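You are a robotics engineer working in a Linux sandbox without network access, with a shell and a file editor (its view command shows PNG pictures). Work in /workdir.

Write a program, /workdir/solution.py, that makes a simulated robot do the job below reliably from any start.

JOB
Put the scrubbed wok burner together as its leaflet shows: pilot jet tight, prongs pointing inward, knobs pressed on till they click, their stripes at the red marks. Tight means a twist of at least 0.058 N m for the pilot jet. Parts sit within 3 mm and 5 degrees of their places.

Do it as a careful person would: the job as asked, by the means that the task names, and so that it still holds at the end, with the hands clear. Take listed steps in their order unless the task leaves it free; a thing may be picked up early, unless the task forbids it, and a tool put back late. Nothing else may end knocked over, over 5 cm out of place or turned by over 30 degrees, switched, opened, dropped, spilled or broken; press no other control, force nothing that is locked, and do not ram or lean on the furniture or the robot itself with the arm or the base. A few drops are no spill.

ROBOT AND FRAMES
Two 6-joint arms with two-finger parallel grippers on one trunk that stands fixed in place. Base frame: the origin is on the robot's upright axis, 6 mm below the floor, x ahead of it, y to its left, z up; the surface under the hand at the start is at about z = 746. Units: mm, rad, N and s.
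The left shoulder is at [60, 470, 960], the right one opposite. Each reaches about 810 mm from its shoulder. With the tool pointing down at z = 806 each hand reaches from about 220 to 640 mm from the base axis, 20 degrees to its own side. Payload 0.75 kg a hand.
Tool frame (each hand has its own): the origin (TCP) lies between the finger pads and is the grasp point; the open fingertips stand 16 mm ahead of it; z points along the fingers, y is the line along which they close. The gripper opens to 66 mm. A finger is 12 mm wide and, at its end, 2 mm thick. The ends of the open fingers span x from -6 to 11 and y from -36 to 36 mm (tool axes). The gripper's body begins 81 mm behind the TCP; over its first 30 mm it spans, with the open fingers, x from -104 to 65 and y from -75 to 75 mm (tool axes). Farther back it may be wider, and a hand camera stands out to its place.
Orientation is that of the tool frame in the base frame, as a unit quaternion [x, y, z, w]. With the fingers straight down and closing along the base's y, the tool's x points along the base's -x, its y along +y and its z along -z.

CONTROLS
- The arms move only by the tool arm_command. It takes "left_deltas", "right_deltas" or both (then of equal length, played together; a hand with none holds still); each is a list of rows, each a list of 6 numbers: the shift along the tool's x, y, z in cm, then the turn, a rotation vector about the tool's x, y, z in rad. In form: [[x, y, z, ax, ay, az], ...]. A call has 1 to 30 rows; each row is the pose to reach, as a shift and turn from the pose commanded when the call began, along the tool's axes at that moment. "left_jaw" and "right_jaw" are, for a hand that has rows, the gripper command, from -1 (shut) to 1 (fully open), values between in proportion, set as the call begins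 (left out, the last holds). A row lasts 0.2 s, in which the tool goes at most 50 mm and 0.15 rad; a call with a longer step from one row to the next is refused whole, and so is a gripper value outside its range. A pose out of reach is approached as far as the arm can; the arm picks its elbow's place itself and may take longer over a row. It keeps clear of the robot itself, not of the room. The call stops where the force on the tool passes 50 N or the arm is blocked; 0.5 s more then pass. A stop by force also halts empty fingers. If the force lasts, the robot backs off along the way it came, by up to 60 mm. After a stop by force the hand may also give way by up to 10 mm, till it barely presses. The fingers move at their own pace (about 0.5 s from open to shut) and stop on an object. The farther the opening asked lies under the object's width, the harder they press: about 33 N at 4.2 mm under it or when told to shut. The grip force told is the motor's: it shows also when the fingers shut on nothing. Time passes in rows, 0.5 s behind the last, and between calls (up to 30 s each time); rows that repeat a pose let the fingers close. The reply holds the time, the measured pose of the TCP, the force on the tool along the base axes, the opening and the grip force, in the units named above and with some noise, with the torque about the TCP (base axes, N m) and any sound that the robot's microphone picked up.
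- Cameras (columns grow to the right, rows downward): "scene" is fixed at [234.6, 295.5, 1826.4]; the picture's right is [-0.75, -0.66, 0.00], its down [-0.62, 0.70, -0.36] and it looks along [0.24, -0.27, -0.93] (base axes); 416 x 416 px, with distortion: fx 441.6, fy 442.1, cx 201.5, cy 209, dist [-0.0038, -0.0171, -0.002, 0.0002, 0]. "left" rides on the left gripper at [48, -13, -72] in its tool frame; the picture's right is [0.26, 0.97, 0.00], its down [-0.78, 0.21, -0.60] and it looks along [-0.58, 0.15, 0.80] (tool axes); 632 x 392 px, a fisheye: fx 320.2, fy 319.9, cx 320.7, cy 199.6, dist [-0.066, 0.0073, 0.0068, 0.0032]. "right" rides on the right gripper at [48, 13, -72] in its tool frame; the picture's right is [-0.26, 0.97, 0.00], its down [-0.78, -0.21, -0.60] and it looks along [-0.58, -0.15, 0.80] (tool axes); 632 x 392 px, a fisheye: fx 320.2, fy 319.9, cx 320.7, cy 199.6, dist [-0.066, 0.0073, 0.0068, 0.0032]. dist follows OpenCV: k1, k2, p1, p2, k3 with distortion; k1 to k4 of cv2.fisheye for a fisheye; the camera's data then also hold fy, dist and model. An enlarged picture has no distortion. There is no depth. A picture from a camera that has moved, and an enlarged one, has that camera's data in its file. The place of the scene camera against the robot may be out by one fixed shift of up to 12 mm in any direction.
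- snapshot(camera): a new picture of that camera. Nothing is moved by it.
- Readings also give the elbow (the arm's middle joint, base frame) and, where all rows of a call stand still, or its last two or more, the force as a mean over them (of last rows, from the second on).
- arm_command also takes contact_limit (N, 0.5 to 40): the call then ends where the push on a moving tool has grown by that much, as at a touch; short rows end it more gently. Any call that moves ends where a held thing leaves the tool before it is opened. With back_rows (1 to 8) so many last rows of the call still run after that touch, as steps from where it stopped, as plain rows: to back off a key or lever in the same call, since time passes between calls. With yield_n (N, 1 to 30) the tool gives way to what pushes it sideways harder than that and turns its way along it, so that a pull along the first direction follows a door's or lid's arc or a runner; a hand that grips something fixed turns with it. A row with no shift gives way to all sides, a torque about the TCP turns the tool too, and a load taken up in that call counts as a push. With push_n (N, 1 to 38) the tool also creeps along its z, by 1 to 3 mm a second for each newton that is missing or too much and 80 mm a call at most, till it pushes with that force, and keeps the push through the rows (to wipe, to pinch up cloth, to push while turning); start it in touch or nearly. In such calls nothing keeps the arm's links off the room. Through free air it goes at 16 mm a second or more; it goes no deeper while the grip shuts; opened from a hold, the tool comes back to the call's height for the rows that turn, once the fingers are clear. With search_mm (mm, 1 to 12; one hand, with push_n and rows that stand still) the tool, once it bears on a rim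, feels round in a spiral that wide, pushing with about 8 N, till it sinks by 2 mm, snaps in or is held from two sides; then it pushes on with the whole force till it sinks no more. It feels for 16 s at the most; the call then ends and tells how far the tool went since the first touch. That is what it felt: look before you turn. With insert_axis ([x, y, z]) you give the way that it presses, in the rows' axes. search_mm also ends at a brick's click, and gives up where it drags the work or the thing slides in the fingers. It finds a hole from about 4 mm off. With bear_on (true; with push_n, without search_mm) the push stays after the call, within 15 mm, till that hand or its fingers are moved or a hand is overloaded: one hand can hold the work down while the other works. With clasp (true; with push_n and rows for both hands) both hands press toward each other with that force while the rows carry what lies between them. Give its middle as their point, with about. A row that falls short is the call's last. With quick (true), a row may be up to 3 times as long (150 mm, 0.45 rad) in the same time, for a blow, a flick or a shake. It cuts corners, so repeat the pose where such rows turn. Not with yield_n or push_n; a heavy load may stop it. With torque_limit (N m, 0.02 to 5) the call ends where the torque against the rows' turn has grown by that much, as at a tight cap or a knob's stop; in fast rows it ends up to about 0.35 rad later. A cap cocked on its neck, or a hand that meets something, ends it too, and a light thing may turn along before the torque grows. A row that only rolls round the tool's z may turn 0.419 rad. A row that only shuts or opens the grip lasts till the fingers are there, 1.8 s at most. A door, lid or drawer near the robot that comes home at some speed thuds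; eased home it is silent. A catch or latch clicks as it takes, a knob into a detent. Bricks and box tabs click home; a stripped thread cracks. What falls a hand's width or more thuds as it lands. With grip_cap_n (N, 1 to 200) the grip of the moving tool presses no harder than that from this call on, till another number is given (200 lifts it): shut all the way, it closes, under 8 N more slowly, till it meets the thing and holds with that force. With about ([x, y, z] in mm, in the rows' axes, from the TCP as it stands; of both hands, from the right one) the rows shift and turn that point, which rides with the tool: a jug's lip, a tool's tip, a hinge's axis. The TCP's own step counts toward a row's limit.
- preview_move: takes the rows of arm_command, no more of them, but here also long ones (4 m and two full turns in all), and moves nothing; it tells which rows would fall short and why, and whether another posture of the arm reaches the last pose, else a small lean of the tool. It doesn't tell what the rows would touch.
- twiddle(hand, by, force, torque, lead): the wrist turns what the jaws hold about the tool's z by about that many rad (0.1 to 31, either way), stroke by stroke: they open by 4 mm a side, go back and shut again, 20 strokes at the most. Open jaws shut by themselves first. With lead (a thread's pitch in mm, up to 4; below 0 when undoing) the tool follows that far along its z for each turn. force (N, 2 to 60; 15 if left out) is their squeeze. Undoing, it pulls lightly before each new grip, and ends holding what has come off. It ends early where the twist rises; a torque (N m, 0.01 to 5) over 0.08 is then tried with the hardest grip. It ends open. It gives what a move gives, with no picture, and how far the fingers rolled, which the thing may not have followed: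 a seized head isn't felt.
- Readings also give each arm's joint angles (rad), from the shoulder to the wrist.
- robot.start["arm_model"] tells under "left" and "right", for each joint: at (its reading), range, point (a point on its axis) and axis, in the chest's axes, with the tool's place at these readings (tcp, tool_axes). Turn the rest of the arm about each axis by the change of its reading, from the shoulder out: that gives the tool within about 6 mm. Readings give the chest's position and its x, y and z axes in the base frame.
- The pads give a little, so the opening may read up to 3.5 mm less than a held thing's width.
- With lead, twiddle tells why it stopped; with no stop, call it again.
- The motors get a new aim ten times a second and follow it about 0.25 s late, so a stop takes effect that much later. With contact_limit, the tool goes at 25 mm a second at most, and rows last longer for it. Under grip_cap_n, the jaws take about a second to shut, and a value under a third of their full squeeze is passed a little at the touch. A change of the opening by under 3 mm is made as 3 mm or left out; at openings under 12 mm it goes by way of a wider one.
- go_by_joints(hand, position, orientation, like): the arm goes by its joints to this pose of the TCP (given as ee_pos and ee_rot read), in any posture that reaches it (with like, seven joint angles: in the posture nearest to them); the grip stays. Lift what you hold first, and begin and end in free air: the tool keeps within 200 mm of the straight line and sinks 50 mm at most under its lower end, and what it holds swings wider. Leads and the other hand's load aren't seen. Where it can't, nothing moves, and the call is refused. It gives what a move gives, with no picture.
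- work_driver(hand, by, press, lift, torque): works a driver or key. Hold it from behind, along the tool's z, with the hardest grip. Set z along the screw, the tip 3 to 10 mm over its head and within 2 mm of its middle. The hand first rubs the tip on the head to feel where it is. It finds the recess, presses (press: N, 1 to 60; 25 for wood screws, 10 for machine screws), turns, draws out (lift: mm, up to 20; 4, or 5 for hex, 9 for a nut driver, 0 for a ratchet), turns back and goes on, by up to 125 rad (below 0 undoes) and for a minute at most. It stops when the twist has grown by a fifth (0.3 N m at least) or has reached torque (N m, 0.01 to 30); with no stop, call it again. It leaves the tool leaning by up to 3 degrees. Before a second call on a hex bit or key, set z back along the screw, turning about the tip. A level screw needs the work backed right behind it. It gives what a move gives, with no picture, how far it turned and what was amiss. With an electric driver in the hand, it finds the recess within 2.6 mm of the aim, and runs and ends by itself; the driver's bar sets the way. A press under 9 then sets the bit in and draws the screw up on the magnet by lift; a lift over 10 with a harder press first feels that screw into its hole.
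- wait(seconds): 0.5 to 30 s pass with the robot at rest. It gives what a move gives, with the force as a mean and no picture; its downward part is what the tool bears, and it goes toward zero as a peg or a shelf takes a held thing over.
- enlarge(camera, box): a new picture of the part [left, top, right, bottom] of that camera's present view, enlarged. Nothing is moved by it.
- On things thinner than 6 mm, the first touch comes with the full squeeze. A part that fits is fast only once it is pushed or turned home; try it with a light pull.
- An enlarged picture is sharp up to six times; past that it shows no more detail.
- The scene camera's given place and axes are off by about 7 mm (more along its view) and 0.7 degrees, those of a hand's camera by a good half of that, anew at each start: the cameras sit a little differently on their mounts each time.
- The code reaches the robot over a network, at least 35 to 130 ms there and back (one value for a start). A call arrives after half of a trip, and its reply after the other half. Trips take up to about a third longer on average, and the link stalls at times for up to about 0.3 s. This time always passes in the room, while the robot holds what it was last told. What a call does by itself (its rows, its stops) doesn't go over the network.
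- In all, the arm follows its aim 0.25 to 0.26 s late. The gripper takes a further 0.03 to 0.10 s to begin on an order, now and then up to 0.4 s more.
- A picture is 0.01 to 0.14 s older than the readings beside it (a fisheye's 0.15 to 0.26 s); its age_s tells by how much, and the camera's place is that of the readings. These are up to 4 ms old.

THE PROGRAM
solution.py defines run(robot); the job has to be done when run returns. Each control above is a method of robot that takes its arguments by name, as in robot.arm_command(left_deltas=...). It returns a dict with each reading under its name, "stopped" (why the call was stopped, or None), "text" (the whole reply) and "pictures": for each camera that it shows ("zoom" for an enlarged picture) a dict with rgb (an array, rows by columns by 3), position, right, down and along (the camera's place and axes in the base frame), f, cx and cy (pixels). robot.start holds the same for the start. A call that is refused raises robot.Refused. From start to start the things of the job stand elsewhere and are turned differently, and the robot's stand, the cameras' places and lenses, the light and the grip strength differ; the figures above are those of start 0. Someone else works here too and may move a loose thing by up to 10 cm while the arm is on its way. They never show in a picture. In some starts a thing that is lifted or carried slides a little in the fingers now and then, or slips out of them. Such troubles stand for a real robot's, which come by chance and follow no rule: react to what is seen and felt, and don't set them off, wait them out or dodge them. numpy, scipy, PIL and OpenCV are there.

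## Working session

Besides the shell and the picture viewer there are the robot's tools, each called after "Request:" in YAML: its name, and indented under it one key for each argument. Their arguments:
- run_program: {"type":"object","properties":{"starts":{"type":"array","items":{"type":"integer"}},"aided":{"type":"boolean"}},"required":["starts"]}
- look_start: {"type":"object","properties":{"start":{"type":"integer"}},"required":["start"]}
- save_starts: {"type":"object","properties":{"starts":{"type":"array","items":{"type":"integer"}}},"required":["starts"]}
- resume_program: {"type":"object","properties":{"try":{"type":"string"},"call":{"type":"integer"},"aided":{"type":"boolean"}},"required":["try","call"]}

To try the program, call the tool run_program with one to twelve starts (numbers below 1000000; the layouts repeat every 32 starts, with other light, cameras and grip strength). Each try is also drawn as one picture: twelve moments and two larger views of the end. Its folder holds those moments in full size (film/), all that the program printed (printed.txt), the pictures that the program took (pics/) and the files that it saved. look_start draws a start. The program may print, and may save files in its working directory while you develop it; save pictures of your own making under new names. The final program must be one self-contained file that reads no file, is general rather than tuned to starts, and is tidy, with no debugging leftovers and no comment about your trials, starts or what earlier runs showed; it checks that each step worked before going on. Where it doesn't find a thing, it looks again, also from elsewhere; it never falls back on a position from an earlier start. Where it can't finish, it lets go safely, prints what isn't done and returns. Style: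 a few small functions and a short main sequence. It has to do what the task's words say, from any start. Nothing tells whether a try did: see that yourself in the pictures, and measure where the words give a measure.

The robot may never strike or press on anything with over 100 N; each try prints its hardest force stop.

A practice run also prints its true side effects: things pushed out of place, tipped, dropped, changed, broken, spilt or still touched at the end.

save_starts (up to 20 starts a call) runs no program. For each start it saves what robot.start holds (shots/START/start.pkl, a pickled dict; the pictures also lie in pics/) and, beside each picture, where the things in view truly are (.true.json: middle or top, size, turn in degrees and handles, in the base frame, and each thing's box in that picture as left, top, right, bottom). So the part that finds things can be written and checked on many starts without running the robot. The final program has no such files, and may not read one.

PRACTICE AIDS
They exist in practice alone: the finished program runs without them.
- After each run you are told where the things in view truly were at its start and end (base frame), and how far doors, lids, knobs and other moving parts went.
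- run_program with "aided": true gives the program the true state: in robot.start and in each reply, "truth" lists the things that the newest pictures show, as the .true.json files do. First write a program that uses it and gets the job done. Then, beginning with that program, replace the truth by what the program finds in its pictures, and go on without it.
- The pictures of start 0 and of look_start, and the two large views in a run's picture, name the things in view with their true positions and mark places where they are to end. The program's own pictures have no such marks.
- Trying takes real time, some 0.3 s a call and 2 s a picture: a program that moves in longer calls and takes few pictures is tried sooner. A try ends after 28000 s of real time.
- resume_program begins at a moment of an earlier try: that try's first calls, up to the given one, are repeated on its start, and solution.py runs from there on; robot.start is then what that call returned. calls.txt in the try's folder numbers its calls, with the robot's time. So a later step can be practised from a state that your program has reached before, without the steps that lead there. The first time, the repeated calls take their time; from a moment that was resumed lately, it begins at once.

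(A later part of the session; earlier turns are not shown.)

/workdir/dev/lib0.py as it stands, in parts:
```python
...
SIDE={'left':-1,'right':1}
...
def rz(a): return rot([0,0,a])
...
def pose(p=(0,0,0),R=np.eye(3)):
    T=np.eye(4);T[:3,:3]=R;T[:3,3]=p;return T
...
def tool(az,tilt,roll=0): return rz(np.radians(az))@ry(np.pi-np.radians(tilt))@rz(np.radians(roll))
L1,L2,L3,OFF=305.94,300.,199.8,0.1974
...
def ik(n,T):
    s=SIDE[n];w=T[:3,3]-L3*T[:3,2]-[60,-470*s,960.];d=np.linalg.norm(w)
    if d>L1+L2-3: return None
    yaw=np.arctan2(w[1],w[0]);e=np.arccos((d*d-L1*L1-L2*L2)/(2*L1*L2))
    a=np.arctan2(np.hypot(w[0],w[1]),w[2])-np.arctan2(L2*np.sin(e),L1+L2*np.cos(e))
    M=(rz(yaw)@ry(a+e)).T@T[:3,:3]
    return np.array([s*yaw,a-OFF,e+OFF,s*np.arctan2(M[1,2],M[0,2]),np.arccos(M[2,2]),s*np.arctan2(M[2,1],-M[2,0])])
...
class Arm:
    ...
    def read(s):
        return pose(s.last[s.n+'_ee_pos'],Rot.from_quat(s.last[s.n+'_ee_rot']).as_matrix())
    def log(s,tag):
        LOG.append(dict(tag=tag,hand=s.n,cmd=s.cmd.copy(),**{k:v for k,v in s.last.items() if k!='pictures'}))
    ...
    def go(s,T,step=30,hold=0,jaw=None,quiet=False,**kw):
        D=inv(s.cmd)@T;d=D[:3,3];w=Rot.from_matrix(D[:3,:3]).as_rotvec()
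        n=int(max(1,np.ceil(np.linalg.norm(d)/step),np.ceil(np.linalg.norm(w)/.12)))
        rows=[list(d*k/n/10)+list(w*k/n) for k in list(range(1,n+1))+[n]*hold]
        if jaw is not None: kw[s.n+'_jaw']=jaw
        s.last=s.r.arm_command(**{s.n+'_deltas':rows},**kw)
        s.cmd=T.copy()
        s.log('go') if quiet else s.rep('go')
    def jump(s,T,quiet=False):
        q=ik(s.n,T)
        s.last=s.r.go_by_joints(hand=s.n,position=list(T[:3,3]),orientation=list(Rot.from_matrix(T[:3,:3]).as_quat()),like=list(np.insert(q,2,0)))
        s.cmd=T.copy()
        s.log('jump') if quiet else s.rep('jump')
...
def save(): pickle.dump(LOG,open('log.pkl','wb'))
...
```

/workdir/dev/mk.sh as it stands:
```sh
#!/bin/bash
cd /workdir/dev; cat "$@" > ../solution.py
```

Request:
run_program:
  starts: [1]
  aided: true

```text
start 1: the program ran to its end; ended at 147 s after 158 calls; force stops 0; side effects: none; picture: runs/006_start1/film.png
truly, at the start (base frame, mm): inner burner middle [506.0, -155.0, 777.0], turned -92.0 degrees; flame crown middle [651.0, -164.0, 769.0], turned 26.0 degrees; burner ring middle [656.0, -299.0, 774.0], turned 84.0 degrees; flame ring middle [512.0, -280.0, 765.0], turned -92.0 degrees; wind guard middle [586.0, 264.0, 780.0], turned 170.0 degrees; wok prong middle [448.0, 347.0, 798.0], turned -92.0 degrees; wok prong middle [446.0, 295.0, 798.0], turned -92.0 degrees; wok prong middle [445.0, 243.0, 798.0], turned -92.0 degrees; wok prong middle [443.0, 191.0, 798.0], turned -92.0 degrees; pilot jet middle [396.0, -173.0, 765.0], turned 48.0 degrees; gas knob middle [405.0, -238.0, 772.0], turned -106.0 degrees; gas knob middle [342.0, -279.0, 760.0], turned 120.0 degrees; wok burner body middle [548.0, 9.0, 789.0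], turned -92.0 degrees; burner board middle [555.0, 9.0, 758.0], turned -92.0 degrees
truly, at the end (base frame, mm): inner burner middle [506.0, -155.0, 777.0], turned -92.0 degrees; flame crown middle [651.0, -164.0, 769.0], turned 26.0 degrees; burner ring middle [656.0, -299.0, 774.0], turned 84.0 degrees; flame ring middle [512.0, -280.0, 765.0], turned -92.0 degrees; wind guard middle [586.0, 264.0, 780.0], turned 170.0 degrees; wok prong middle [448.0, 347.0, 798.0], turned -92.0 degrees; wok prong middle [446.0, 295.0, 798.0], turned -92.0 degrees; wok prong middle [445.0, 243.0, 798.0], turned -92.0 degrees; wok prong middle [443.0, 191.0, 798.0], turned -92.0 degrees; pilot jet middle [396.0, -173.0, 765.0], turned 48.0 degrees; gas knob middle [405.0, -238.0, 772.0], turned -106.0 degrees; gas knob middle [342.0, -279.0, 760.0], turned 120.0 degrees; staff t-shirt middle [520.0, 542.0, 789.0], its own corners (two of the hem, then the upper outer ends) [[425.0, 536.0, 750.0], [531.0, 561.0, 747.0], [436.0, 416.0, 757.0], [452.0, 604.0, 746.0]], the middle of its top edge [630.0, 507.0, 750.0], 12% lying open
0.1 -5.5] [ 0.52  0.47 -0.04] F [0.3, -0.2, 1.3] op 66.0 
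go left [495.  -24.9 920. ] err [-1.1  0.9 -9.6] [0.63 0.79 0.12] F [1.8, -2.1, 0.7] op 66.0 
go left [507.6 107.3 904.4] err [ -2.6   1.  -13.7] [ 1.08  1.15 -0.02] F [3.3, -3.6, 0.6] op 66.0 
go left [519.4  53.5 921.5] err [-1.2  0.6 -5.1] [ 0.39  0.72 -0.06] F [0.5, -1.6, 1.5] op 66.0 
go left [549.4  38.9 885.5] err [-2.6 -0.4 -5.4] [ 0.39  0.57 -0.34] F [0.6, -1.0, 1.6] op 66.0 
go left [462.4  61.6 908.7] err [-1.   1.9 -8.5] [0.74 0.89 0.23] F [2.6, -2.7, 0.7] op 66.0 
go left [479.9  80.7 895.1] err [-0.5  1.8 -3.8] [0.69 0.41 0.23] F [0.0, 0.1, 0.6] op 66.0 
go left [467.8  24.2 888.3] err [ -3.1   3.1 -23.1] [1.64 1.67 0.01] F [6.5, -8.1, -0.4] op 66.0 
go left [495.8 -57.7 892.4] err [ -2.1   3.1 -19.2] [1.26 1.19 0.07] F [2.5, -4.7, 0.3] op 66.0 
go left [487.  116.7 877.4] err [-1.7  0.6 -3.9] [ 0.6   0.51 -0.11] F [0.6, -0.5, 1.3] op 66.0 
jump left [ 250.  420. 1000.] err [ 1.6 -1.3 -1.9] [ 0.23  0.57 -0.34] F [2.0, -0.5, 1.1] op 66.0 
go right [561.2 -37.9 901.4] err [-0.9 -2.4 -6.5] [-0.55  0.94 -0.24] F [0.3, 0.6, 2.2] op 66.0 
go right [496.3 -23.1 899.6] err [-1.3 -1.5 -5.6] [-0.83  0.76 -0.28] F [0.5, 0.4, 1.9] op 66.0 
go right [493.9  42.9 939. ] err [ -2.8  -1.3 -22.6] [-1.86  1.5   0.09] F [4.1, 4.2, 0.9] op 66.0 
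go right [462.1 -14.7 884. ] err [-2.4 -0.7 -5.8] [-0.5   0.59  0.32] F [0.1, 0.7, 1.3] op 66.0 
go right [ 492.2 -136.1  884.4] err [-2.3 -1.1 -4.3] [-0.46  0.34  0.18] F [0.0, 0.0, 1.8] op 66.0 
go right [502.7  53.3 960.9] err [  0.4  -2.8 -31. ] [-2.33  2.04 -0.31] F [5.7, 7.4, -0.1] op 66.0 
go right [411.9  47.  881.9] err [ 0.5 -2.9 -6.4] [-0.79  0.61 -0.46] F [0.4, 1.4, 0.9] op 66.0 
go right [421.6 -66.6 898.5] err [-2.8 -1.  -3.2] [-0.59  0.3   0.18] F [0.4, 0.2, 1.2] op 66.0 
go right [541.9  -9.4 910.6] err [-2.5 -0.8 -7.5] [-0.69  0.38  0.06] F [0.8, 0.3, 1.3] op 66.0 
go right [458.5 -60.7 889.1] err [ -2.1  -2.8 -14.9] [-1.15  1.37 -0.32] F [4.1, 3.1, 0.1] op 66.0 
go right [ 568.1 -128.9  880.3] err [-2.7  0.4 -4.9] [-0.5   0.72  0.46] F [0.3, 0.3, 0.7] op 66.0 
go right [438.5 -37.7 911.2] err [-1.3 -2.  -5.1] [-0.59  0.62  0.15] F [0.0, 1.3, 1.0] op 66.0 
go right [ 490.1 -110.8  922.7] err [-2.1 -0.2 -8.6] [-0.69  0.86  0.35] F [1.8, 1.8, 2.0] op 66.0 
go right [556.8  10.6 922.6] err [-2.3 -0.3 -6.6] [-0.87  0.73 -0.03] F [0.4, 0.5, 0.9] op 66.0 
jump right [ 250. -420. 1000.] err [ 0.9  1.5 -2.5] [-0.11  0.57 -0.11] F [2.5, 1.3, 0.7] op 66.0
```

```bash
cd /workdir; ls runs/006_start1; head -20 runs/006_start1/printed.txt | cut -c1-160; cat > dev/ld.py <<'E'
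import pickle,glob,numpy as np,cv2
def load(run):
    d=glob.glob(f'/workdir/runs/{run:03d}_*')[0]
    return pickle.load(open(glob.glob(d+'/**/log.pkl',recursive=True)[0],'rb'))
def mont(ims,out='/workdir/tmp/m.png',cols=3,scale=1):
    ims=[cv2.resize(i,None,fx=scale,fy=scale,interpolation=cv2.INTER_AREA if scale<1 else cv2.INTER_CUBIC) if scale!=1 else i for i in ims]
    h=max(i.shape[0] for i in ims);w=max(i.shape[1] for i in ims);rows=(len(ims)+cols-1)//cols
    W=np.zeros((h*rows,w*cols,3),np.uint8)
    for k,i in enumerate(ims): W[k//cols*h:k//cols*h+i.shape[0],k%cols*w:k%cols*w+i.shape[1]]=i
    cv2.imwrite(out,W[:,:,::-1])
E
cd dev; python3 -c "
from ld import *
L=load(6);S=[l for l in L if l['tag']=='shot'];print(len(S))
mont([s['pic']['rgb'] for s in S[1:13]],cols=4)
"
```

```text
calls.txt
film
film.png
log.pkl
pics
printed.txt
solution.py
[[ 0.     0.001 -0.003  0.096]
 [ 0.001 -0.    -0.     0.045]
 [ 0.003 -0.     0.    -0.319]
 [ 0.     0.     0.     0.   ]]
[[ 0.    -0.001 -0.001  0.445]
 [-0.001  0.     0.     0.48 ]
 [ 0.001  0.     0.     0.186]
 [ 0.     0.     0.     0.   ]]
jump left [ 250.  420. 1000.] err [-0.4 -0.6 -1.4] [ 0.23  0.57 -0.11] F [3.0, -2.0, 2.4] op 66.0 
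jump right [ 250. -420. 1000.] err [-1.   1.  -2.2] [-0.11  0.69 -0.11] F [2.3, 0.1, 1.2] op 66.0 
rce: [1.1, 1.5, 1.9]
right_ft_torque: [-0.09, 0.04, 0.0]
right_opening: 66.0
right_grasp_force: 0.1
right_joint angles: [0.876, 0.112, 0.0, 1.34, 0.0, 1.703, 0.871]
right_elbow: [118.9, -399.0, 1252.1]
chest position: [0.0, -0.0, 959.9]
chest axes: [[1.0, 0.0, 0.0], [0.0, 1.0, 0.0], [0.0, 0.0, 1.0]]
go left [435.9  63.4 909.9] err [-0.5  0.5 -3.9] [ 0.31  0.44 -0.13] F [0.2, -0.3, 1.4] op 66.0 
go left [534.4  94.1 876.4] err [-2.4  0.1 -4.4] [ 0.57  0.43 -0.28] F [0.8, -1.9, 1.6] op 66.0 
70
```

View /workdir/tmp/m.png

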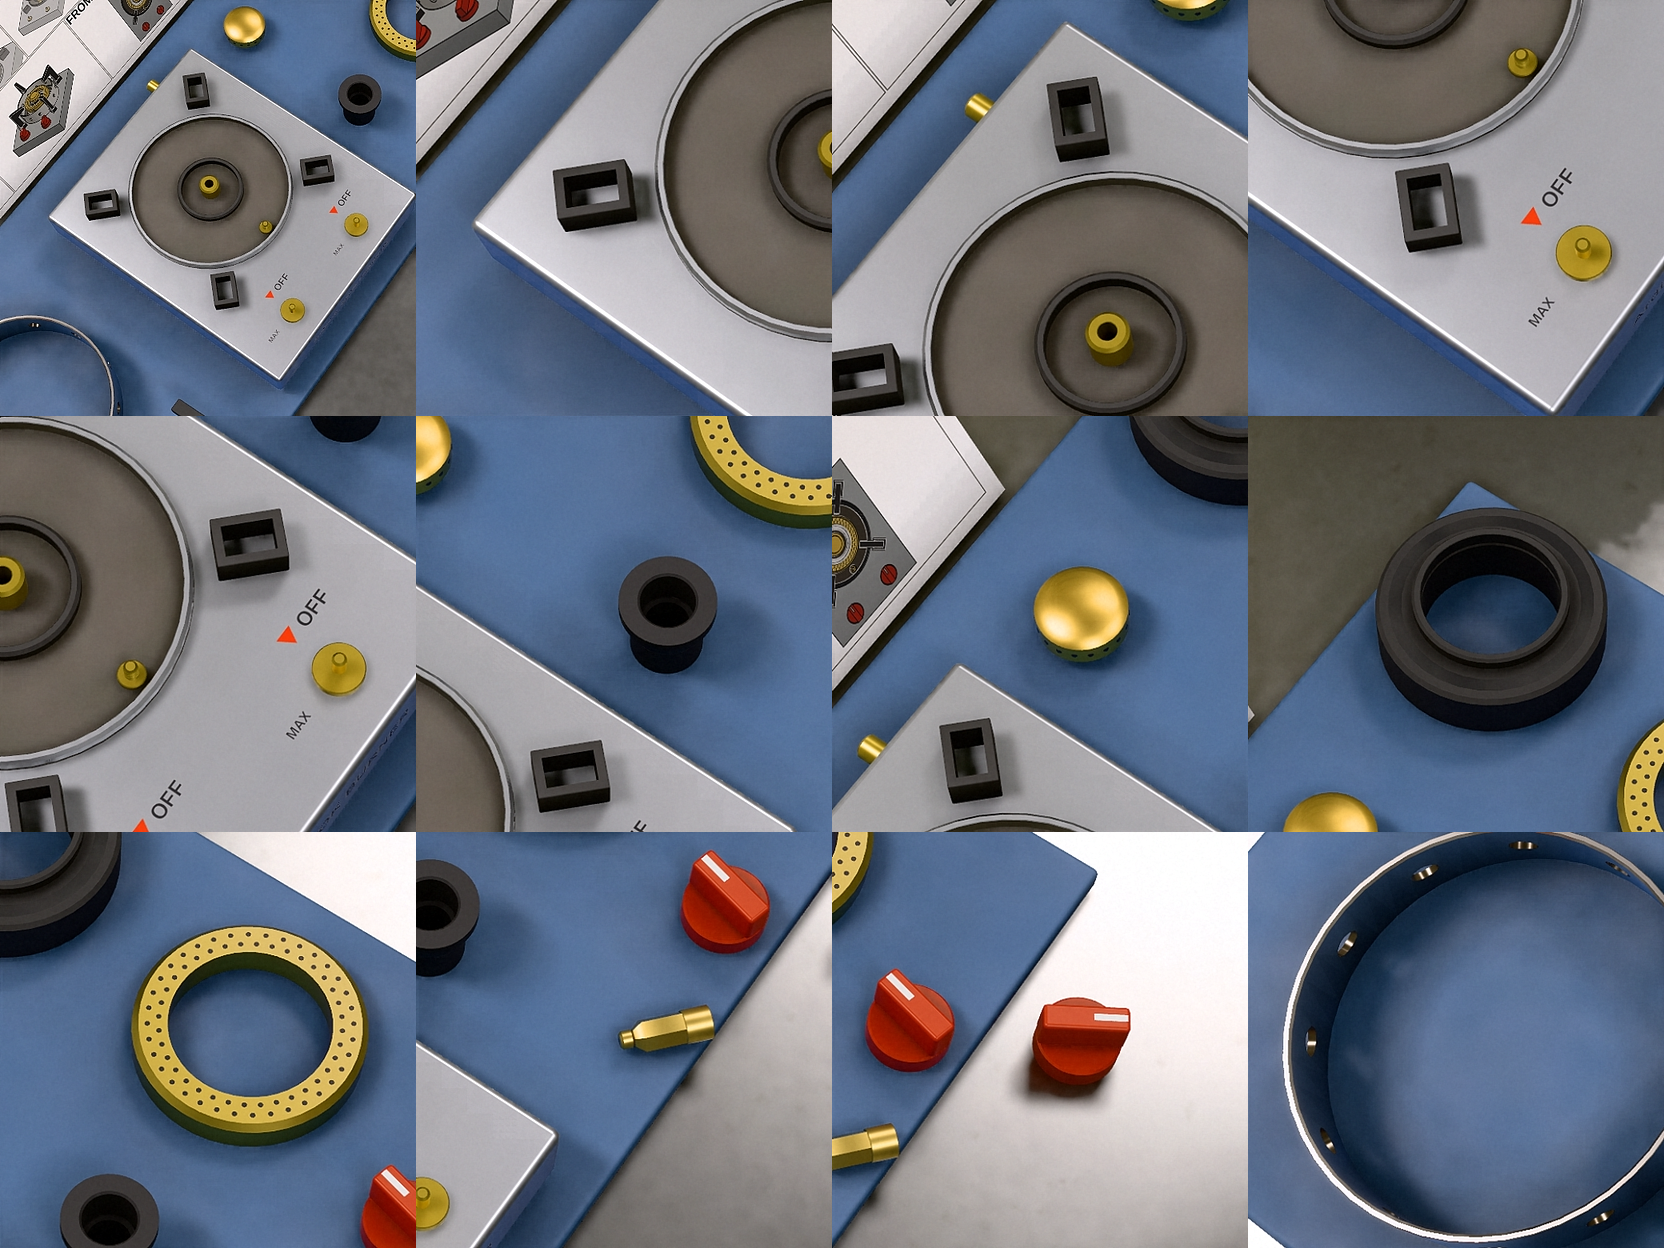

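```bash
cd /workdir/dev; python3 -c "
from ld import *
from lib0 import *
np.set_printoptions(suppress=True,linewidth=200)
L=load(6);S=[l for l in L if l['tag']=='shot']
for l in L:
    if l['tag']=='shot' and l['cam']!='scene' and 'dist' in l['pic']:
        n=l['hand'];q=ik(n,l['cmd']);T=l['cmd'];w=np.linalg.norm(T[:3,3]-L3*T[:3,2]-[60,-470*SIDE[n],960])
        print(n,round(w),q.round(2),(1000*(np.delete(l[n+'_joint angles'],2)-q)).round(0))
H=[s['pic']['rgb'] for s in S[14:]]
mont([H[i] for i in (1,3,7,13,29,35)],cols=3,scale=.85)
"
```

```text
left 557 [ 0.84  0.7   1.01 -0.04  1.35  0.33] [ 0.  9. -1.  3.  4. -5.]
left 521 [ 0.75  0.67  1.27 -0.38  0.76 -1.14] [ 2.  6.  1.  1.  4. -5.]
left 552 [0.64 0.72 1.05 0.6  1.01 1.5 ] [ 3.  8.  0. -4.  1.  1.]
left 543 [ 0.82  0.72  1.12 -0.53  0.74 -2.1 ] [-4.  9. -2. 10.  4. -2.]
left 522 [0.7  0.61 1.26 0.4  0.55 1.84] [ 2.  8. -2. -3.  4.  2.]
left 582 [0.85 0.86 0.77 0.01 1.03 1.88] [-1. 14.  3.  3. -1. -0.]
left 561 [ 0.63  0.74  0.98  0.15  1.27 -0.66] [ 2. 24.  1. -3.  3.  4.]
left 557 [ 0.97  0.81  1.01 -0.89  1.13 -1.34] [-1.  9. -3.  7.  5. -7.]
left 528 [0.64 0.73 1.22 0.58 0.54 2.57] [ 3.  7.  1. -0.  5. -2.]
left 579 [ 0.85  0.82  0.8  -0.16  1.46 -0.38] [-2. 16. -0.  2.  5.  2.]
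left 577 [ 0.74  0.83  0.82  0.01  1.44 -0.42] [-1. 12. -8. -4. 12.  2.]
left 591 [ 0.83  0.94  0.64 -0.01  1.43  0.29] [-0. 35.  8.  1. -3. -1.]
left 593 [ 0.97  1.01  0.61 -0.39  1.02  2.53] [-1. 20. 16.  3. -7.  3.]
left 531 [ 0.66  0.66  1.21  0.09  1.1  -0.71] [ 3.  9. -3. -4.  8.  1.]
right 575 [ 0.71  0.85  0.84  0.02  0.93 -2.87] [-3.  9. -1.  2.  9. -1.]
right 567 [ 1.01  0.87  0.92 -0.79  1.16 -1.11] [ -2.  13.  -8.   8.  12. -10.]
right 567 [0.83 0.78 0.92 0.19 0.8  1.98] [ 3. 32. -0. -4.  8.  3.]
right 540 [0.76 0.72 1.14 0.35 0.91 0.67] [ 1.  9.  1.  1.  4. -5.]
right 440 [ 0.68  0.42  1.71 -0.17  0.4  -1.19] [ 2.  5.  5. -5. -1.  1.]
right 588 [ 0.93  0.86  0.68 -0.26  0.97  2.78] [-3. 47. -6.  5. 12. -4.]
right 498 [ 1.07  0.65  1.41 -0.76  0.45  2.25] [ -3.   9.  -2.  16.   6. -12.]
right 497 [ 0.87  0.51  1.42 -0.09  0.9   0.26] [ 4.  3.  4. -3.  4.  0.]
right 582 [0.66 0.9  0.76 0.44 1.01 2.11] [ 2.  4. 13. -4. -4. -3.]
right 584 [ 0.8   0.88  0.74  0.    1.51 -0.01] [-1. 26.  3.  3.  4.  3.]
right 516 [ 0.47  0.68  1.3   0.63  0.71 -2.32] [ 2. 10. -4. -7. 11.  3.]
right 561 [ 0.86  0.72  0.97 -0.04  1.28  0.29] [-2.  8.  3.  4.  6. -5.]
right 541 [ 0.78  0.62  1.13 -0.26  1.19 -0.94] [ 3. 16.  0.  3.  4. -6.]
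right 578 [0.76 0.87 0.81 0.06 0.79 2.69] [ 2.  9. -2. -4. 10.  4.]
```

View /workdir/tmp/m.png

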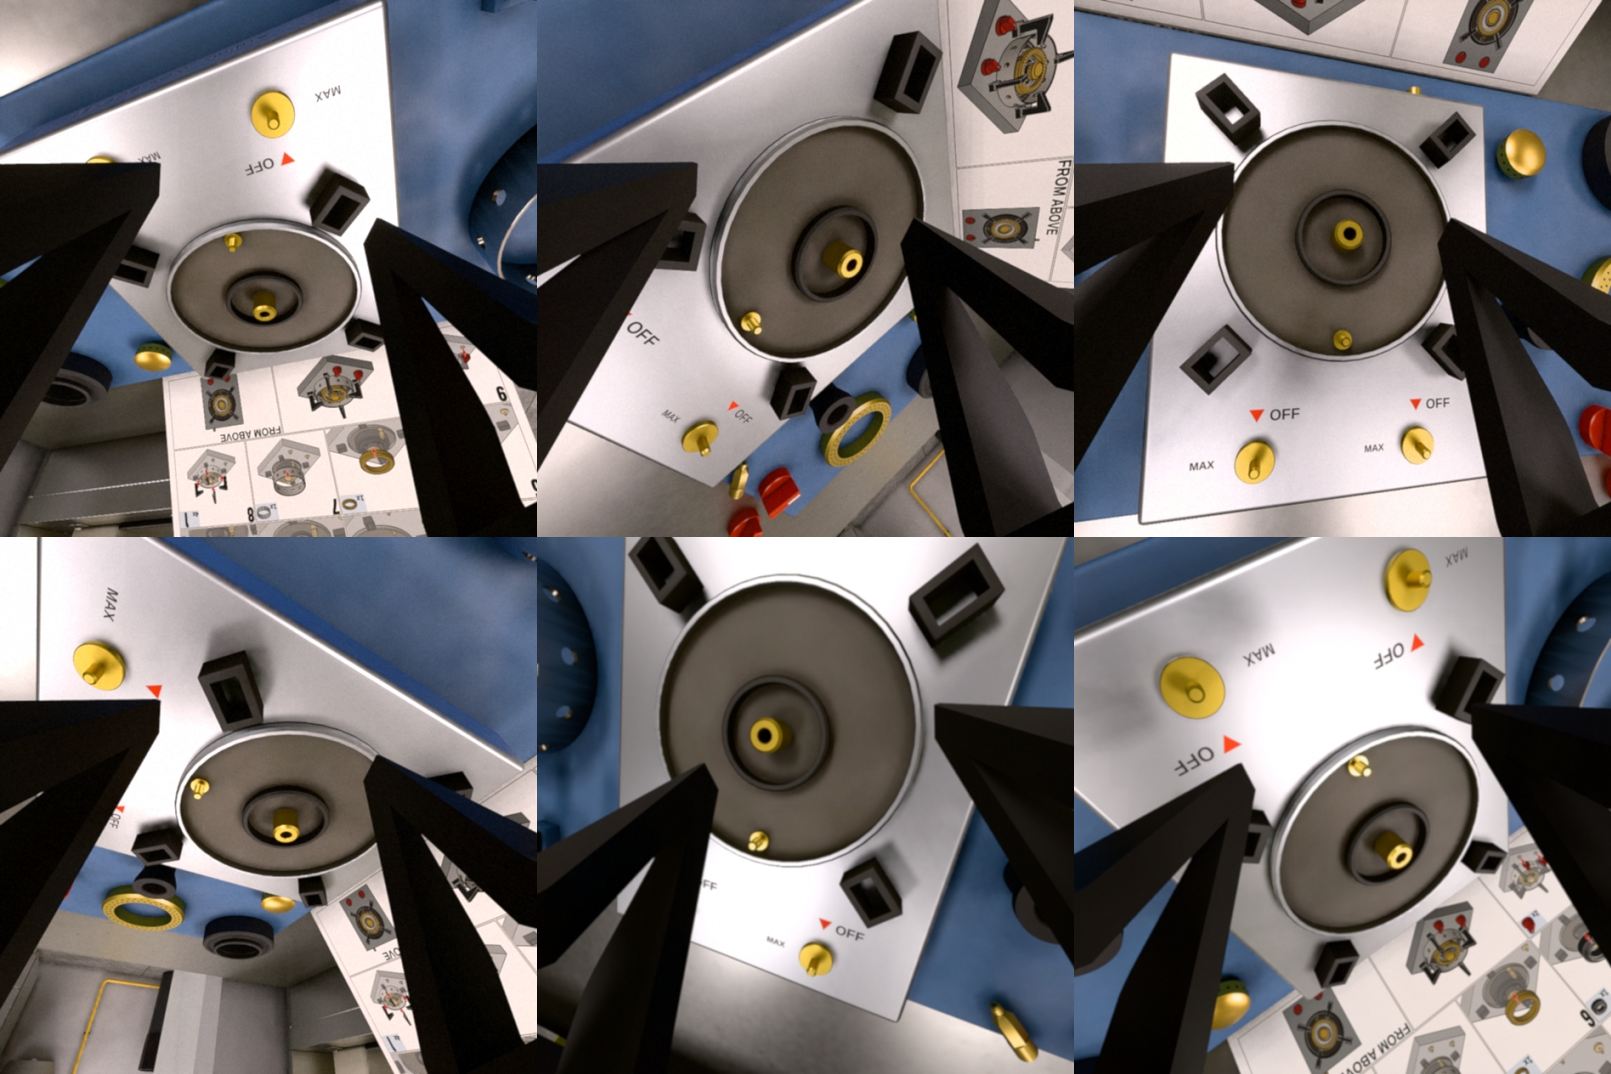

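```bash
cd /workdir/dev; cat > e2.py <<'E'
def run(robot):
    try: main(robot)
    finally: save()
def main(robot):
    np.set_printoptions(suppress=True,linewidth=200)
    T={t['name']:t for t in robot.start['truth']}
    L=Arm(robot,'left');R=Arm(robot,'right')
    L.jump(pose([250,420,1000],tool(0,0)))
    A=R
    def jq(tag):
        E=A.read()
        print(tag,'t',A.last['time'],(1000*(ik(A.n,E)-ik(A.n,A.cmd))).round(0),(E[:3,3]-A.cmd[:3,3]).round(1),A.last[A.n+'_wrist_force'])
    def mv(d,tag='',**kw):
        G=A.cmd.copy();G[:3,3]+=d;A.go(G,quiet=True,**kw);jq(str(d)+tag)
    A.jump(pose([565,30,940],tool(45,40)),quiet=True);jq('jump')
    for k in range(2): A.last=robot.wait(seconds=1.5);jq('wait')
    for d in [[0,0,-40],[0,0,0],[0,0,0],[0,0,40],[0,0,0],[0,0,0]]: mv(d)
    mv([0,0,-40],'slow',step=4);mv([0,0,40],'slow',step=4);mv([0,0,-40],'mid',step=10)
    for k in range(8): mv([0,0,-2])
    for k in range(10): mv([0,0,3])
    for k in range(10): mv([0,0,-3])
    for k in range(5): mv([1,-1,0])
    for k in range(6): mv([-1,1,0])
    for k in range(5): mv([-1,-1,0])
    for k in range(6): mv([1,1,0])
    print(robot.preview_move(right_deltas=[[0,0,0,0,0,0],[0,0,1,0,0,0],[0,0,2,0,0,0],[0,0,3,0,0,0],[0,0,4,0,0,0],[0,0,5,0,0,0]])['text'])
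    print(A.cmd[:3,3],np.linalg.norm(A.cmd[:3,3]-L3*A.cmd[:3,2]-[60,-470,960]))
    b=np.array(T['wok burner body']['centre'])
    A.jump(pose(b+[-105,-150,100],tool(0,10)));A.go(A.cmd,jaw=-1,hold=3)
    A.go(pose(b+[-105,-150,8],tool(0,10)),step=10,hold=2)
    print(A.last['text'][:420])
    A.go(pose(b+[-105,-80,8],tool(0,10)),step=5,contact_limit=15)
    print(A.last['text']);print(A.last.keys())
    print(robot.preview_move(right_deltas=[[0,0,0,0,0,0]])['text'])
    print([t for t in robot.snapshot(camera='scene')['truth'] if 'body' in t['name']])
    A.cmd=A.read();mv([0,-30,0]);mv([0,0,100])
E
./mk.sh lib0.py e2.py
```

```text
(no output)
```

Request:
run_program:
  starts: [1]
  aided: true

```text
start 1: the program ran to its end; ended at 70 s after 72 calls; force stops 0; side effects: none; picture: runs/007_start1/film.png
truly, at the start (base frame, mm): inner burner middle [506.0, -155.0, 777.0], turned -92.0 degrees; flame crown middle [651.0, -164.0, 769.0], turned 26.0 degrees; burner ring middle [656.0, -299.0, 774.0], turned 84.0 degrees; flame ring middle [512.0, -280.0, 765.0], turned -92.0 degrees; wind guard middle [586.0, 264.0, 780.0], turned 170.0 degrees; wok prong middle [448.0, 347.0, 798.0], turned -92.0 degrees; wok prong middle [446.0, 295.0, 798.0], turned -92.0 degrees; wok prong middle [445.0, 243.0, 798.0], turned -92.0 degrees; wok prong middle [443.0, 191.0, 798.0], turned -92.0 degrees; pilot jet middle [396.0, -173.0, 765.0], turned 48.0 degrees; gas knob middle [405.0, -238.0, 772.0], turned -106.0 degrees; gas knob middle [342.0, -279.0, 760.0], turned 120.0 degrees; wok burner body middle [548.0, 9.0, 789.0], turned -92.0 degrees; burner board middle [555.0, 9.0, 758.0], turned -92.0 degrees
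truly, at the end (base frame, mm): inner burner middle [506.0, -155.0, 777.0], turned -92.0 degrees; flame crown middle [651.0, -164.0, 769.0], turned 26.0 degrees; burner ring middle [656.0, -299.0, 774.0], turned 84.0 degrees; flame ring middle [512.0, -280.0, 765.0], turned -92.0 degrees; wind guard middle [586.0, 264.0, 780.0], turned 170.0 degrees; wok prong middle [448.0, 347.0, 798.0], turned -92.0 degrees; wok prong middle [446.0, 295.0, 798.0], turned -92.0 degrees; wok prong middle [445.0, 243.0, 798.0], turned -92.0 degrees; wok prong middle [443.0, 191.0, 798.0], turned -92.0 degrees; pilot jet middle [399.0, -175.0, 764.0], turned -43.0 degrees; gas knob middle [405.0, -238.0, 772.0], turned -106.0 degrees; gas knob middle [342.0, -279.0, 760.0], turned 120.0 degrees; wok burner body middle [548.0, 9.0, 789.0], turned -92.0 degrees; burner board middle [555.0, 9.0, 758.0], turned -92.0 degrees; staff t-shirt middle [520.0, 542.0, 789.0], its own corners (two of the hem, then the upper outer ends) [[425.0, 536.0, 750.0], [531.0, 561.0, 747.0], [436.0, 416.0, 757.0], [452.0, 604.0, 746.0]], the middle of its top edge [630.0, 507.0, 750.0], 12% lying open; wok burner leaflet middle [829.0, 1.0, 878.0], turned -92.0 degrees
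 0.0 
go right [ 443. -141.  797.] err [-2.9 -0.9 -3.4] [-0.26  0.6   0.32] F [0.1, 1.5, 1.3] op 0.0 
time: 64.7
left_ee_pos: [249.5, 419.3, 997.5]
left_ee_rot: [0.001, 1.0, 0.002, -0.005]
left_wrist_force: [2.3, -0.5, 0.6]
left_mean force: [1.88, -0.72, 0.96]
left_ft_torque: [-0.01, 0.1, 0.02]
left_opening: 66.0
left_grasp_force: 0.0
left_joint angles: [0.262, -0.517, 0.0, 2.265, 0.0, 1.405, 0.26]
left_elbow: [-33.1, 495.0, 1250.1]
right_ee_pos: [440.1, -141.9, 793.6]
right_ee_rot: [-0.003, 0.997, -0.002, 0.082]
rig
go right [443. -71. 797.] err [ -0.6 -41.4  -7.5] [-1.29  1.28  0.23] F [1.0, 0.9, 0.5] op 0.0 stopped in row 10 (right hand): the force on the tool changed by as much as was asked; the commanded pose now lies on the row's line, as far along as the tool got
time: 67.3
left_ee_pos: [249.5, 419.3, 997.5]
left_ee_rot: [0.001, 1.0, 0.002, -0.005]
left_wrist_force: [1.1, 0.8, -0.6]
left_ft_torque: [-0.04, 0.0, 0.0]
left_opening: 66.0
left_grasp_force: 0.1
left_joint angles: [0.262, -0.517, 0.0, 2.265, 0.0, 1.405, 0.26]
left_elbow: [-33.1, 495.0, 1250.1]
right_ee_pos: [442.4, -112.4, 789.5]
right_ee_rot: [-0.003, 0.997, -0.011, 0.076]
right_wrist_force: [1.0, 0.9, 0.5]
right_ft_torque: [-0.07, 0.03, -0.01]
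right_opening: 0.0
right_grasp_force: 24.9
right_joint angles: [0.799, 0.745, 0.0, 1.361, -0.152, 0.949, 0.876]
right_elbow: [231.7, -293.1, 1140.1]
right joints allow a turn about the tool's z of: [2.094, -3.84]
chest position: [0.0, -0.0, 959.9]
chest axes: [[1.0, 0.0, 0.0], [0.0, 1.0, 0.0], [0.0, 0.0, 1.0]]
stopped in row 10 (right hand): the force on the tool changed by as much as was asked; the commanded pose now lies on the row's line, as far along as the tool got
dict_keys(['stopped', 'text', 'time', 'left_ee_pos', 'left_ee_rot', 'left_wrist_force', 'left_ft_torque', 'left_opening', 'left_grasp_force', 'left_joint angles', 'left_elbow', 'right_ee_pos', 'right_ee_rot', 'right_wrist_force', 'right_ft_torque', 'right_opening', 'right_grasp_force', 'right_joint angles', 'right_elbow', "right joints allow a turn about the tool's z of", 'chest position', 'chest axes', 'stopped in row 10 (right hand)', 'truth', 'pictures'])
every row is in reach
[{'name': 'wok burner body', 'centre': [548.0, 9.0, 789.0], 'size': [220.0, 285.0, 63.0], 'yaw': -92.0, 'tilt': 0, 'foot_top_z': [757.0, 820.0]}]
[0, -30, 0] t 68.3 [ 2. 16. -3.  3.  2.  5.] [-2.5 -0.3 -7.2] [4.2, 3.6, -1.0]
[0, 0, 100] t 69.7 [ 3. 10. 17.  3. -9.  4.] [ -4.7  -1.2 -10.3] [0.2, 0.2, -1.5]
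```

```bash
cd /workdir; d=$(ls -d runs/* | tail -1); echo $d; cut -c1-330 $d/printed.txt | grep -v "^left_\|^chest" | head -90
```

```text
runs/007_start1
jump left [ 250.  420. 1000.] err [-0.2 -0.8 -2.1] [ 0.23  0.57 -0.11] F [3.0, -2.0, 2.3] op 66.0 
jump t 3.8 [ 1.  9. 13.  3. 12. -3.] [ -3.4  -2.1 -13.2] [-4.6, -5.4, 0.0]
wait t 5.9 [ 1.  9. 13.  4.  9. -1.] [ -3.3  -1.6 -13. ] [-4.7, -5.7, -0.1]
wait t 8.0 [ 1.  9. 13.  4.  9. -1.] [ -3.3  -1.6 -13. ] [-4.8, -5.1, -0.3]
[0, 0, -40] t 8.9 [ 1. 12.  1.  4. 11. -2.] [ -2.7  -1.1 -10.4] [1.5, 1.0, 1.2]
[0, 0, 0] t 9.7 [ 1. 10.  6.  3.  6. -3.] [ -2.7  -1.  -10.3] [0.3, 0.5, 1.7]
[0, 0, 0] t 10.4 [ 1. 10.  6.  3.  6. -3.] [ -2.7  -1.  -10.3] [-0.4, 0.1, 1.5]
[0, 0, 40] t 11.4 [  1.   9.  37.   7. -13.  -7.] [ -3.6  -1.5 -20.2] [-4.0, -3.7, -1.0]
[0, 0, 0] t 12.2 [ 0. 11. 17.  7.  0. -7.] [ -3.   -0.9 -15.1] [-4.7, -5.0, -0.6]
[0, 0, 0] t 12.9 [ 1. 12. 16.  7.  1. -7.] [ -3.   -0.8 -15.1] [-4.7, -5.2, -1.5]
[0, 0, -40]slow t 15.5 [ 1. 11.  2.  3.  8. -2.] [ -2.6  -0.8 -10. ] [0.6, 0.8, 1.3]
[0, 0, 40]slow t 18.1 [ 1. 10. 16.  5. -0. -5.] [ -2.9  -0.6 -13.8] [-5.8, -5.0, -1.2]
[0, 0, -40]mid t 19.4 [ 1. 14. -3.  2. 12.  1.] [-2.3 -0.7 -9.8] [1.2, 1.6, 1.2]
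[0, 0, -2] t 20.2 [ 1. 11.  8.  5.  7. -3.] [ -3.1  -1.5 -12.2] [1.0, 1.9, 0.9]
[0, 0, -2] t 21.0 [ 0. 10. 11.  5.  5. -4.] [ -3.1  -1.8 -12.4] [0.7, 2.0, 1.4]
[0, 0, -2] t 21.7 [ 1. 10.  7.  5.  9. -3.] [ -3.2  -1.6 -11.2] [-2.9, -2.6, 1.1]
[0, 0, -2] t 22.5 [ 0.  8.  8.  6.  5. -5.] [-2.8 -1.2 -9.9] [1.6, 1.3, 1.3]
[0, 0, -2] t 23.2 [ 0.  9.  3.  6.  9. -5.] [-2.6 -1.1 -8.9] [0.3, 1.4, 0.9]
[0, 0, -2] t 24.0 [ 1.  7.  5.  4.  7. -2.] [-2.5 -1.1 -8.1] [0.1, 0.1, 0.9]
[0, 0, -2] t 24.8 [ 0.  8.  7.  5.  9. -4.] [-3.  -1.6 -9.8] [-0.2, -0.1, 0.9]
[0, 0, -2] t 25.5 [ 0.  7.  5.  4.  8. -2.] [-2.5 -1.2 -7.8] [-0.8, -0.6, 1.4]
[0, 0, 3] t 26.3 [ 0.  9. 14.  5. -3. -3.] [ -2.9  -1.4 -12.3] [-4.6, -3.4, -1.0]
[0, 0, 3] t 27.0 [ 0. 13. 15.  5.  2. -4.] [ -3.6  -2.3 -16. ] [-4.4, -4.7, -0.9]
[0, 0, 3] t 27.8 [ 1. 12. 24.  4. -5. -2.] [ -4.1  -2.4 -18.1] [-3.7, -3.5, -0.9]
[0, 0, 3] t 28.6 [ 0. 13. 13.  7.  1. -7.] [ -3.4  -1.7 -15.3] [-4.1, -5.0, -1.1]
[0, 0, 3] t 29.3 [ 0. 15. 20.  7. -7. -7.] [ -3.4  -1.7 -18.3] [1.9, 2.6, 0.2]
[0, 0, 3] t 30.1 [ 0. 19. 21.  6. -2. -5.] [ -4.1  -2.5 -21.8] [-3.5, -2.4, -1.0]
[0, 0, 3] t 30.8 [  0.  19.  29.   5. -10.  -4.] [ -4.3  -2.7 -24.3] [-0.3, 0.2, -0.7]
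[0, 0, 3] t 31.6 [ 0. 22. 22.  6. -2. -6.] [ -4.4  -2.7 -24.8] [-2.3, -1.0, 0.3]
[0, 0, 3] t 32.3 [ 1. 22. 24.  6. -4. -6.] [ -4.4  -2.6 -25.3] [-2.2, -3.2, -1.3]
[0, 0, 3] t 33.1 [ 1. 23. 23.  5. -4. -6.] [ -4.3  -2.4 -25.5] [-1.7, -1.2, -0.3]
[0, 0, -3] t 34.0 [ 1. 22. 15.  5.  5. -5.] [ -4.3  -2.4 -22.5] [0.1, 0.5, -0.1]
[0, 0, -3] t 34.8 [ 1. 22.  4.  4.  9. -4.] [ -3.3  -1.6 -18.7] [2.6, 2.2, 0.4]
[0, 0, -3] t 35.6 [ 1. 21. -3.  5. 13. -4.] [ -3.   -0.8 -15.2] [2.7, 2.6, 1.0]
[0, 0, -3] t 36.3 [ 0. 21. -1.  5. 11. -5.] [ -2.8  -1.2 -15.5] [3.0, 3.5, 0.4]
[0, 0, -3] t 37.1 [ 1. 17.  7.  5.  7. -4.] [ -3.4  -1.6 -16. ] [2.9, 2.6, 0.9]
[0, 0, -3] t 37.8 [ 0. 15.  4.  6.  7. -6.] [ -2.9  -1.2 -13.4] [2.2, 2.6, 0.0]
[0, 0, -3] t 38.6 [ 1. 15.  8.  4.  8. -2.] [ -3.5  -1.9 -15.1] [2.0, 3.6, 1.7]
[0, 0, -3] t 39.4 [ 1. 13.  2.  3. 13. -2.] [ -3.2  -1.6 -11.9] [0.4, -1.0, 0.8]
[0, 0, -3] t 40.1 [ 1. 10.  5.  3.  7. -3.] [ -2.7  -1.2 -10.1] [0.8, 1.3, 1.6]
[0, 0, -3] t 40.9 [ 1.  7.  2.  3.  9. -1.] [-2.3 -0.8 -6.9] [0.4, 0.3, 1.7]
[1, -1, 0] t 41.6 [ 2.  6. 11.  3.  3. -2.] [-3.6 -0.6 -8.9] [-1.0, 0.1, 1.3]
[1, -1, 0] t 42.4 [ 2.  7.  7.  3.  4. -0.] [-3.  -0.8 -8.9] [1.0, 1.7, 1.8]
[1, -1, 0] t 43.1 [ 3.  7.  7.  3.  5. -1.] [-3.5 -0.3 -8.9] [-0.4, 0.2, 1.8]
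[1, -1, 0] t 44.0 [ 1.  7.  9.  4.  4. -3.] [-3. -1. -9.] [0.2, 1.0, 1.1]
[1, -1, 0] t 44.7 [ 2.  8.  6.  4.  7. -2.] [-3.6 -0.4 -9.3] [-0.3, -0.5, 1.8]
[-1, 1, 0] t 45.5 [-0.  9.  5.  6.  7. -5.] [-2.6 -1.3 -9.7] [-2.8, -3.1, 0.9]
[-1, 1, 0] t 46.2 [-2.  9.  8.  9.  4. -9.] [ -1.8  -2.4 -10.2] [-3.2, -3.5, 0.3]
[-1, 1, 0] t 47.0 [ -5.  11.   6.  11.   6. -10.] [ -0.6  -3.7 -11.2] [-5.0, -5.1, -0.4]
[-1, 1, 0] t 48.1 [-4. 12. 17.  2. -3. -3.] [ -1.1  -4.4 -15.1] [-0.3, -0.1, 0.5]
[-1, 1, 0] t 48.8 [-3. 12. 16. -1. -2. -2.] [ -1.1  -4.3 -15.3] [0.8, 1.8, 0.2]
[-1, 1, 0] t 49.6 [-3. 12. 16. -1. -3. -3.] [ -1.   -4.4 -15.4] [0.7, 0.2, 0.1]
[-1, -1, 0] t 50.3 [-3. 23.  7.  0.  2. -4.] [ -1.2  -4.2 -19.9] [4.0, 2.4, 0.5]
[-1, -1, 0] t 51.1 [-3. 32. -2. -1.  7. -3.] [ -1.   -4.1 -23.1] [4.1, 3.7, 1.0]
[-1, -1, 0] t 51.8 [-3. 41.  5. -2.  4. -0.] [ -2.3  -5.2 -31.1] [6.3, 6.4, -0.5]
[-1, -1, 0] t 52.6 [-3. 40. 10.  1.  1. -4.] [ -2.7  -5.7 -32.5] [5.9, 6.0, -1.4]
[-1, -1, 0] t 53.4 [-3. 43.  7.  1.  2. -4.] [ -2.5  -5.5 -33. ] [6.3, 6.3, -1.2]
[1, 1, 0] t 54.3 [-2. 35. 18. -2. -4.  0.] [ -3.2  -5.9 -31.6] [2.0, 1.3, -1.8]
[1, 1, 0] t 55.2 [-3. 26. 26. -1. -8. -2.] [ -3.2  -6.  -28.4] [-1.0, -1.2, -1.3]
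[1, 1, 0] t 56.1 [-3. 17. 27.  1. -9. -3.] [ -2.6  -5.3 -22.3] [-2.3, -3.4, -0.9]
[1, 1, 0] t 56.8 [ -2.   7.  31.  -1. -10.  -1.] [ -2.5  -5.  -17.1] [-4.3, -4.1, -0.6]
[1, 1, 0] t 57.6 [-2.  5. 23. -1. -7. -2.] [ -1.5  -4.1 -12.7] [-5.7, -6.2, 0.3]
[1, 1, 0] t 58.4 [-3.  3. 25. -1. -7. -2.] [ -1.5  -4.3 -12.2] [-5.5, -5.3, 0.5]
right hand would fall short: row 5, 6 (row 5: joint 2 at its end (1 is at the shoulder); short by 10.0 mm and 0.0 rad; no clear posture reaches the last pose from here; it does with the tool turned by [0.367, -0.367, 0.0] rad about the base axes)
[565.  32. 884.] 588.6961962842643
jump right [ 443. -141.  889.] err [ -2.8   0.6 -17.9] [-1.31  1.51  0.46] F [3.0, 3.5, -1.5] op 66.0 
go right [ 443. -141.  889.] err [ -3.3  -1.1 -17.9] [-1.28  1.62  0.12] F [3.3, 3.0, -0.8] op 0.0 
go right [ 443. -141.  797.] err [-2.9 -0.9 -3.4] [-0.26  0.6   0.32] F [0.1, 1.5, 1.3] op 0.0 
time: 64.7
right_ee_pos: [440.1, -141.9, 793.6]
right_ee_rot: [-0.003, 0.997, -0.002, 0.082]
rig
go right [443. -71. 797.] err [ -0.6 -41.4  -7.5] [-1.29  1.28  0.23] F [1.0, 0.9, 0.5] op 0.0 stopped in row 10 (right hand): the force on the tool changed by as much as was asked; the commanded pose now lies on the row's line, as far along as the tool got
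time: 67.3
right_ee_pos: [442.4, -112.4, 789.5]
right_ee_rot: [-0.003, 0.997, -0.011, 0.076]
right_wrist_force: [1.0, 0.9, 0.5]
right_ft_torque: [-0.07, 0.03, -0.01]
right_opening: 0.0
right_grasp_force: 24.9
right_joint angles: [0.799, 0.745, 0.0, 1.361, -0.152, 0.949, 0.876]
right_elbow: [231.7, -293.1, 1140.1]
right joints allow a turn about the tool's z of: [2.094, -3.84]
stopped in row 10 (right hand): the force on the tool changed by as much as was asked; the commanded pose now lies on the row's line, as far along as the tool got
dict_keys(['stopped', 'text', 'time', 'left_ee_pos', 'left_ee_rot', 'left_wrist_force', 'left_ft_torque', 'left_opening', 'left_grasp_force', 'left_joint angles', 'left_elbow', 'right_ee_pos', 'right_ee_rot', 'right_wrist_force', 'right_ft_torque', 'right_opening', 'right_grasp_force', 'right_joint angles', 'right_elbow', "right
every row is in reach
[{'name': 'wok burner body', 'centre': [548.0, 9.0, 789.0], 'size': [220.0, 285.0, 63.0], 'yaw': -92.0, 'tilt': 0, 'foot_top_z': [757.0, 820.0]}]
[0, -30, 0] t 68.3 [ 2. 16. -3.  3.  2.  5.] [-2.5 -0.3 -7.2] [4.2, 3.6, -1.0]
[0, 0, 100] t 69.7 [ 3. 10. 17.  3. -9.  4.] [ -4.7  -1.2 -10.3] [0.2, 0.2, -1.5]
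```

```bash
cd /workdir/dev
cat > rect.py <<'E'
from ld import *
from lib0 import *
L=load(6);S=[l['pic'] for l in L if l['tag']=='shot']
B=pose([548,9,757+34],rz(np.radians(-2)))
c=S[1]
s=4;X,Y=np.meshgrid(np.arange(160,-160,-1/s),np.arange(130,-130,-1/s),indexing='ij')
P=np.stack([X,Y,0*X],-1)@B[:3,:3].T+B[:3,3]-c['position']
d=P@c['along'];u=c['cx']+c['f']*(P@c['right'])/d;v=c['cy']+c['f']*(P@c['down'])/d
I=cv2.remap(c['rgb'],u.astype('f4'),v.astype('f4'),cv2.INTER_CUBIC)
for x in range(-160,161,20):
    cv2.line(I,(0,(160-x)*s),(25,(160-x)*s),(255,255,0));cv2.putText(I,str(x),(28,(160-x)*s+4),0,.45,(255,255,0))
for y in range(-120,121,20):
    cv2.line(I,((130-y)*s,0),((130-y)*s,25),(255,255,0));cv2.putText(I,str(y),((130-y)*s-10,40),0,.45,(255,255,0))
mont([I],cols=1)
E
python3 rect.py
```

```text
(no output)
```

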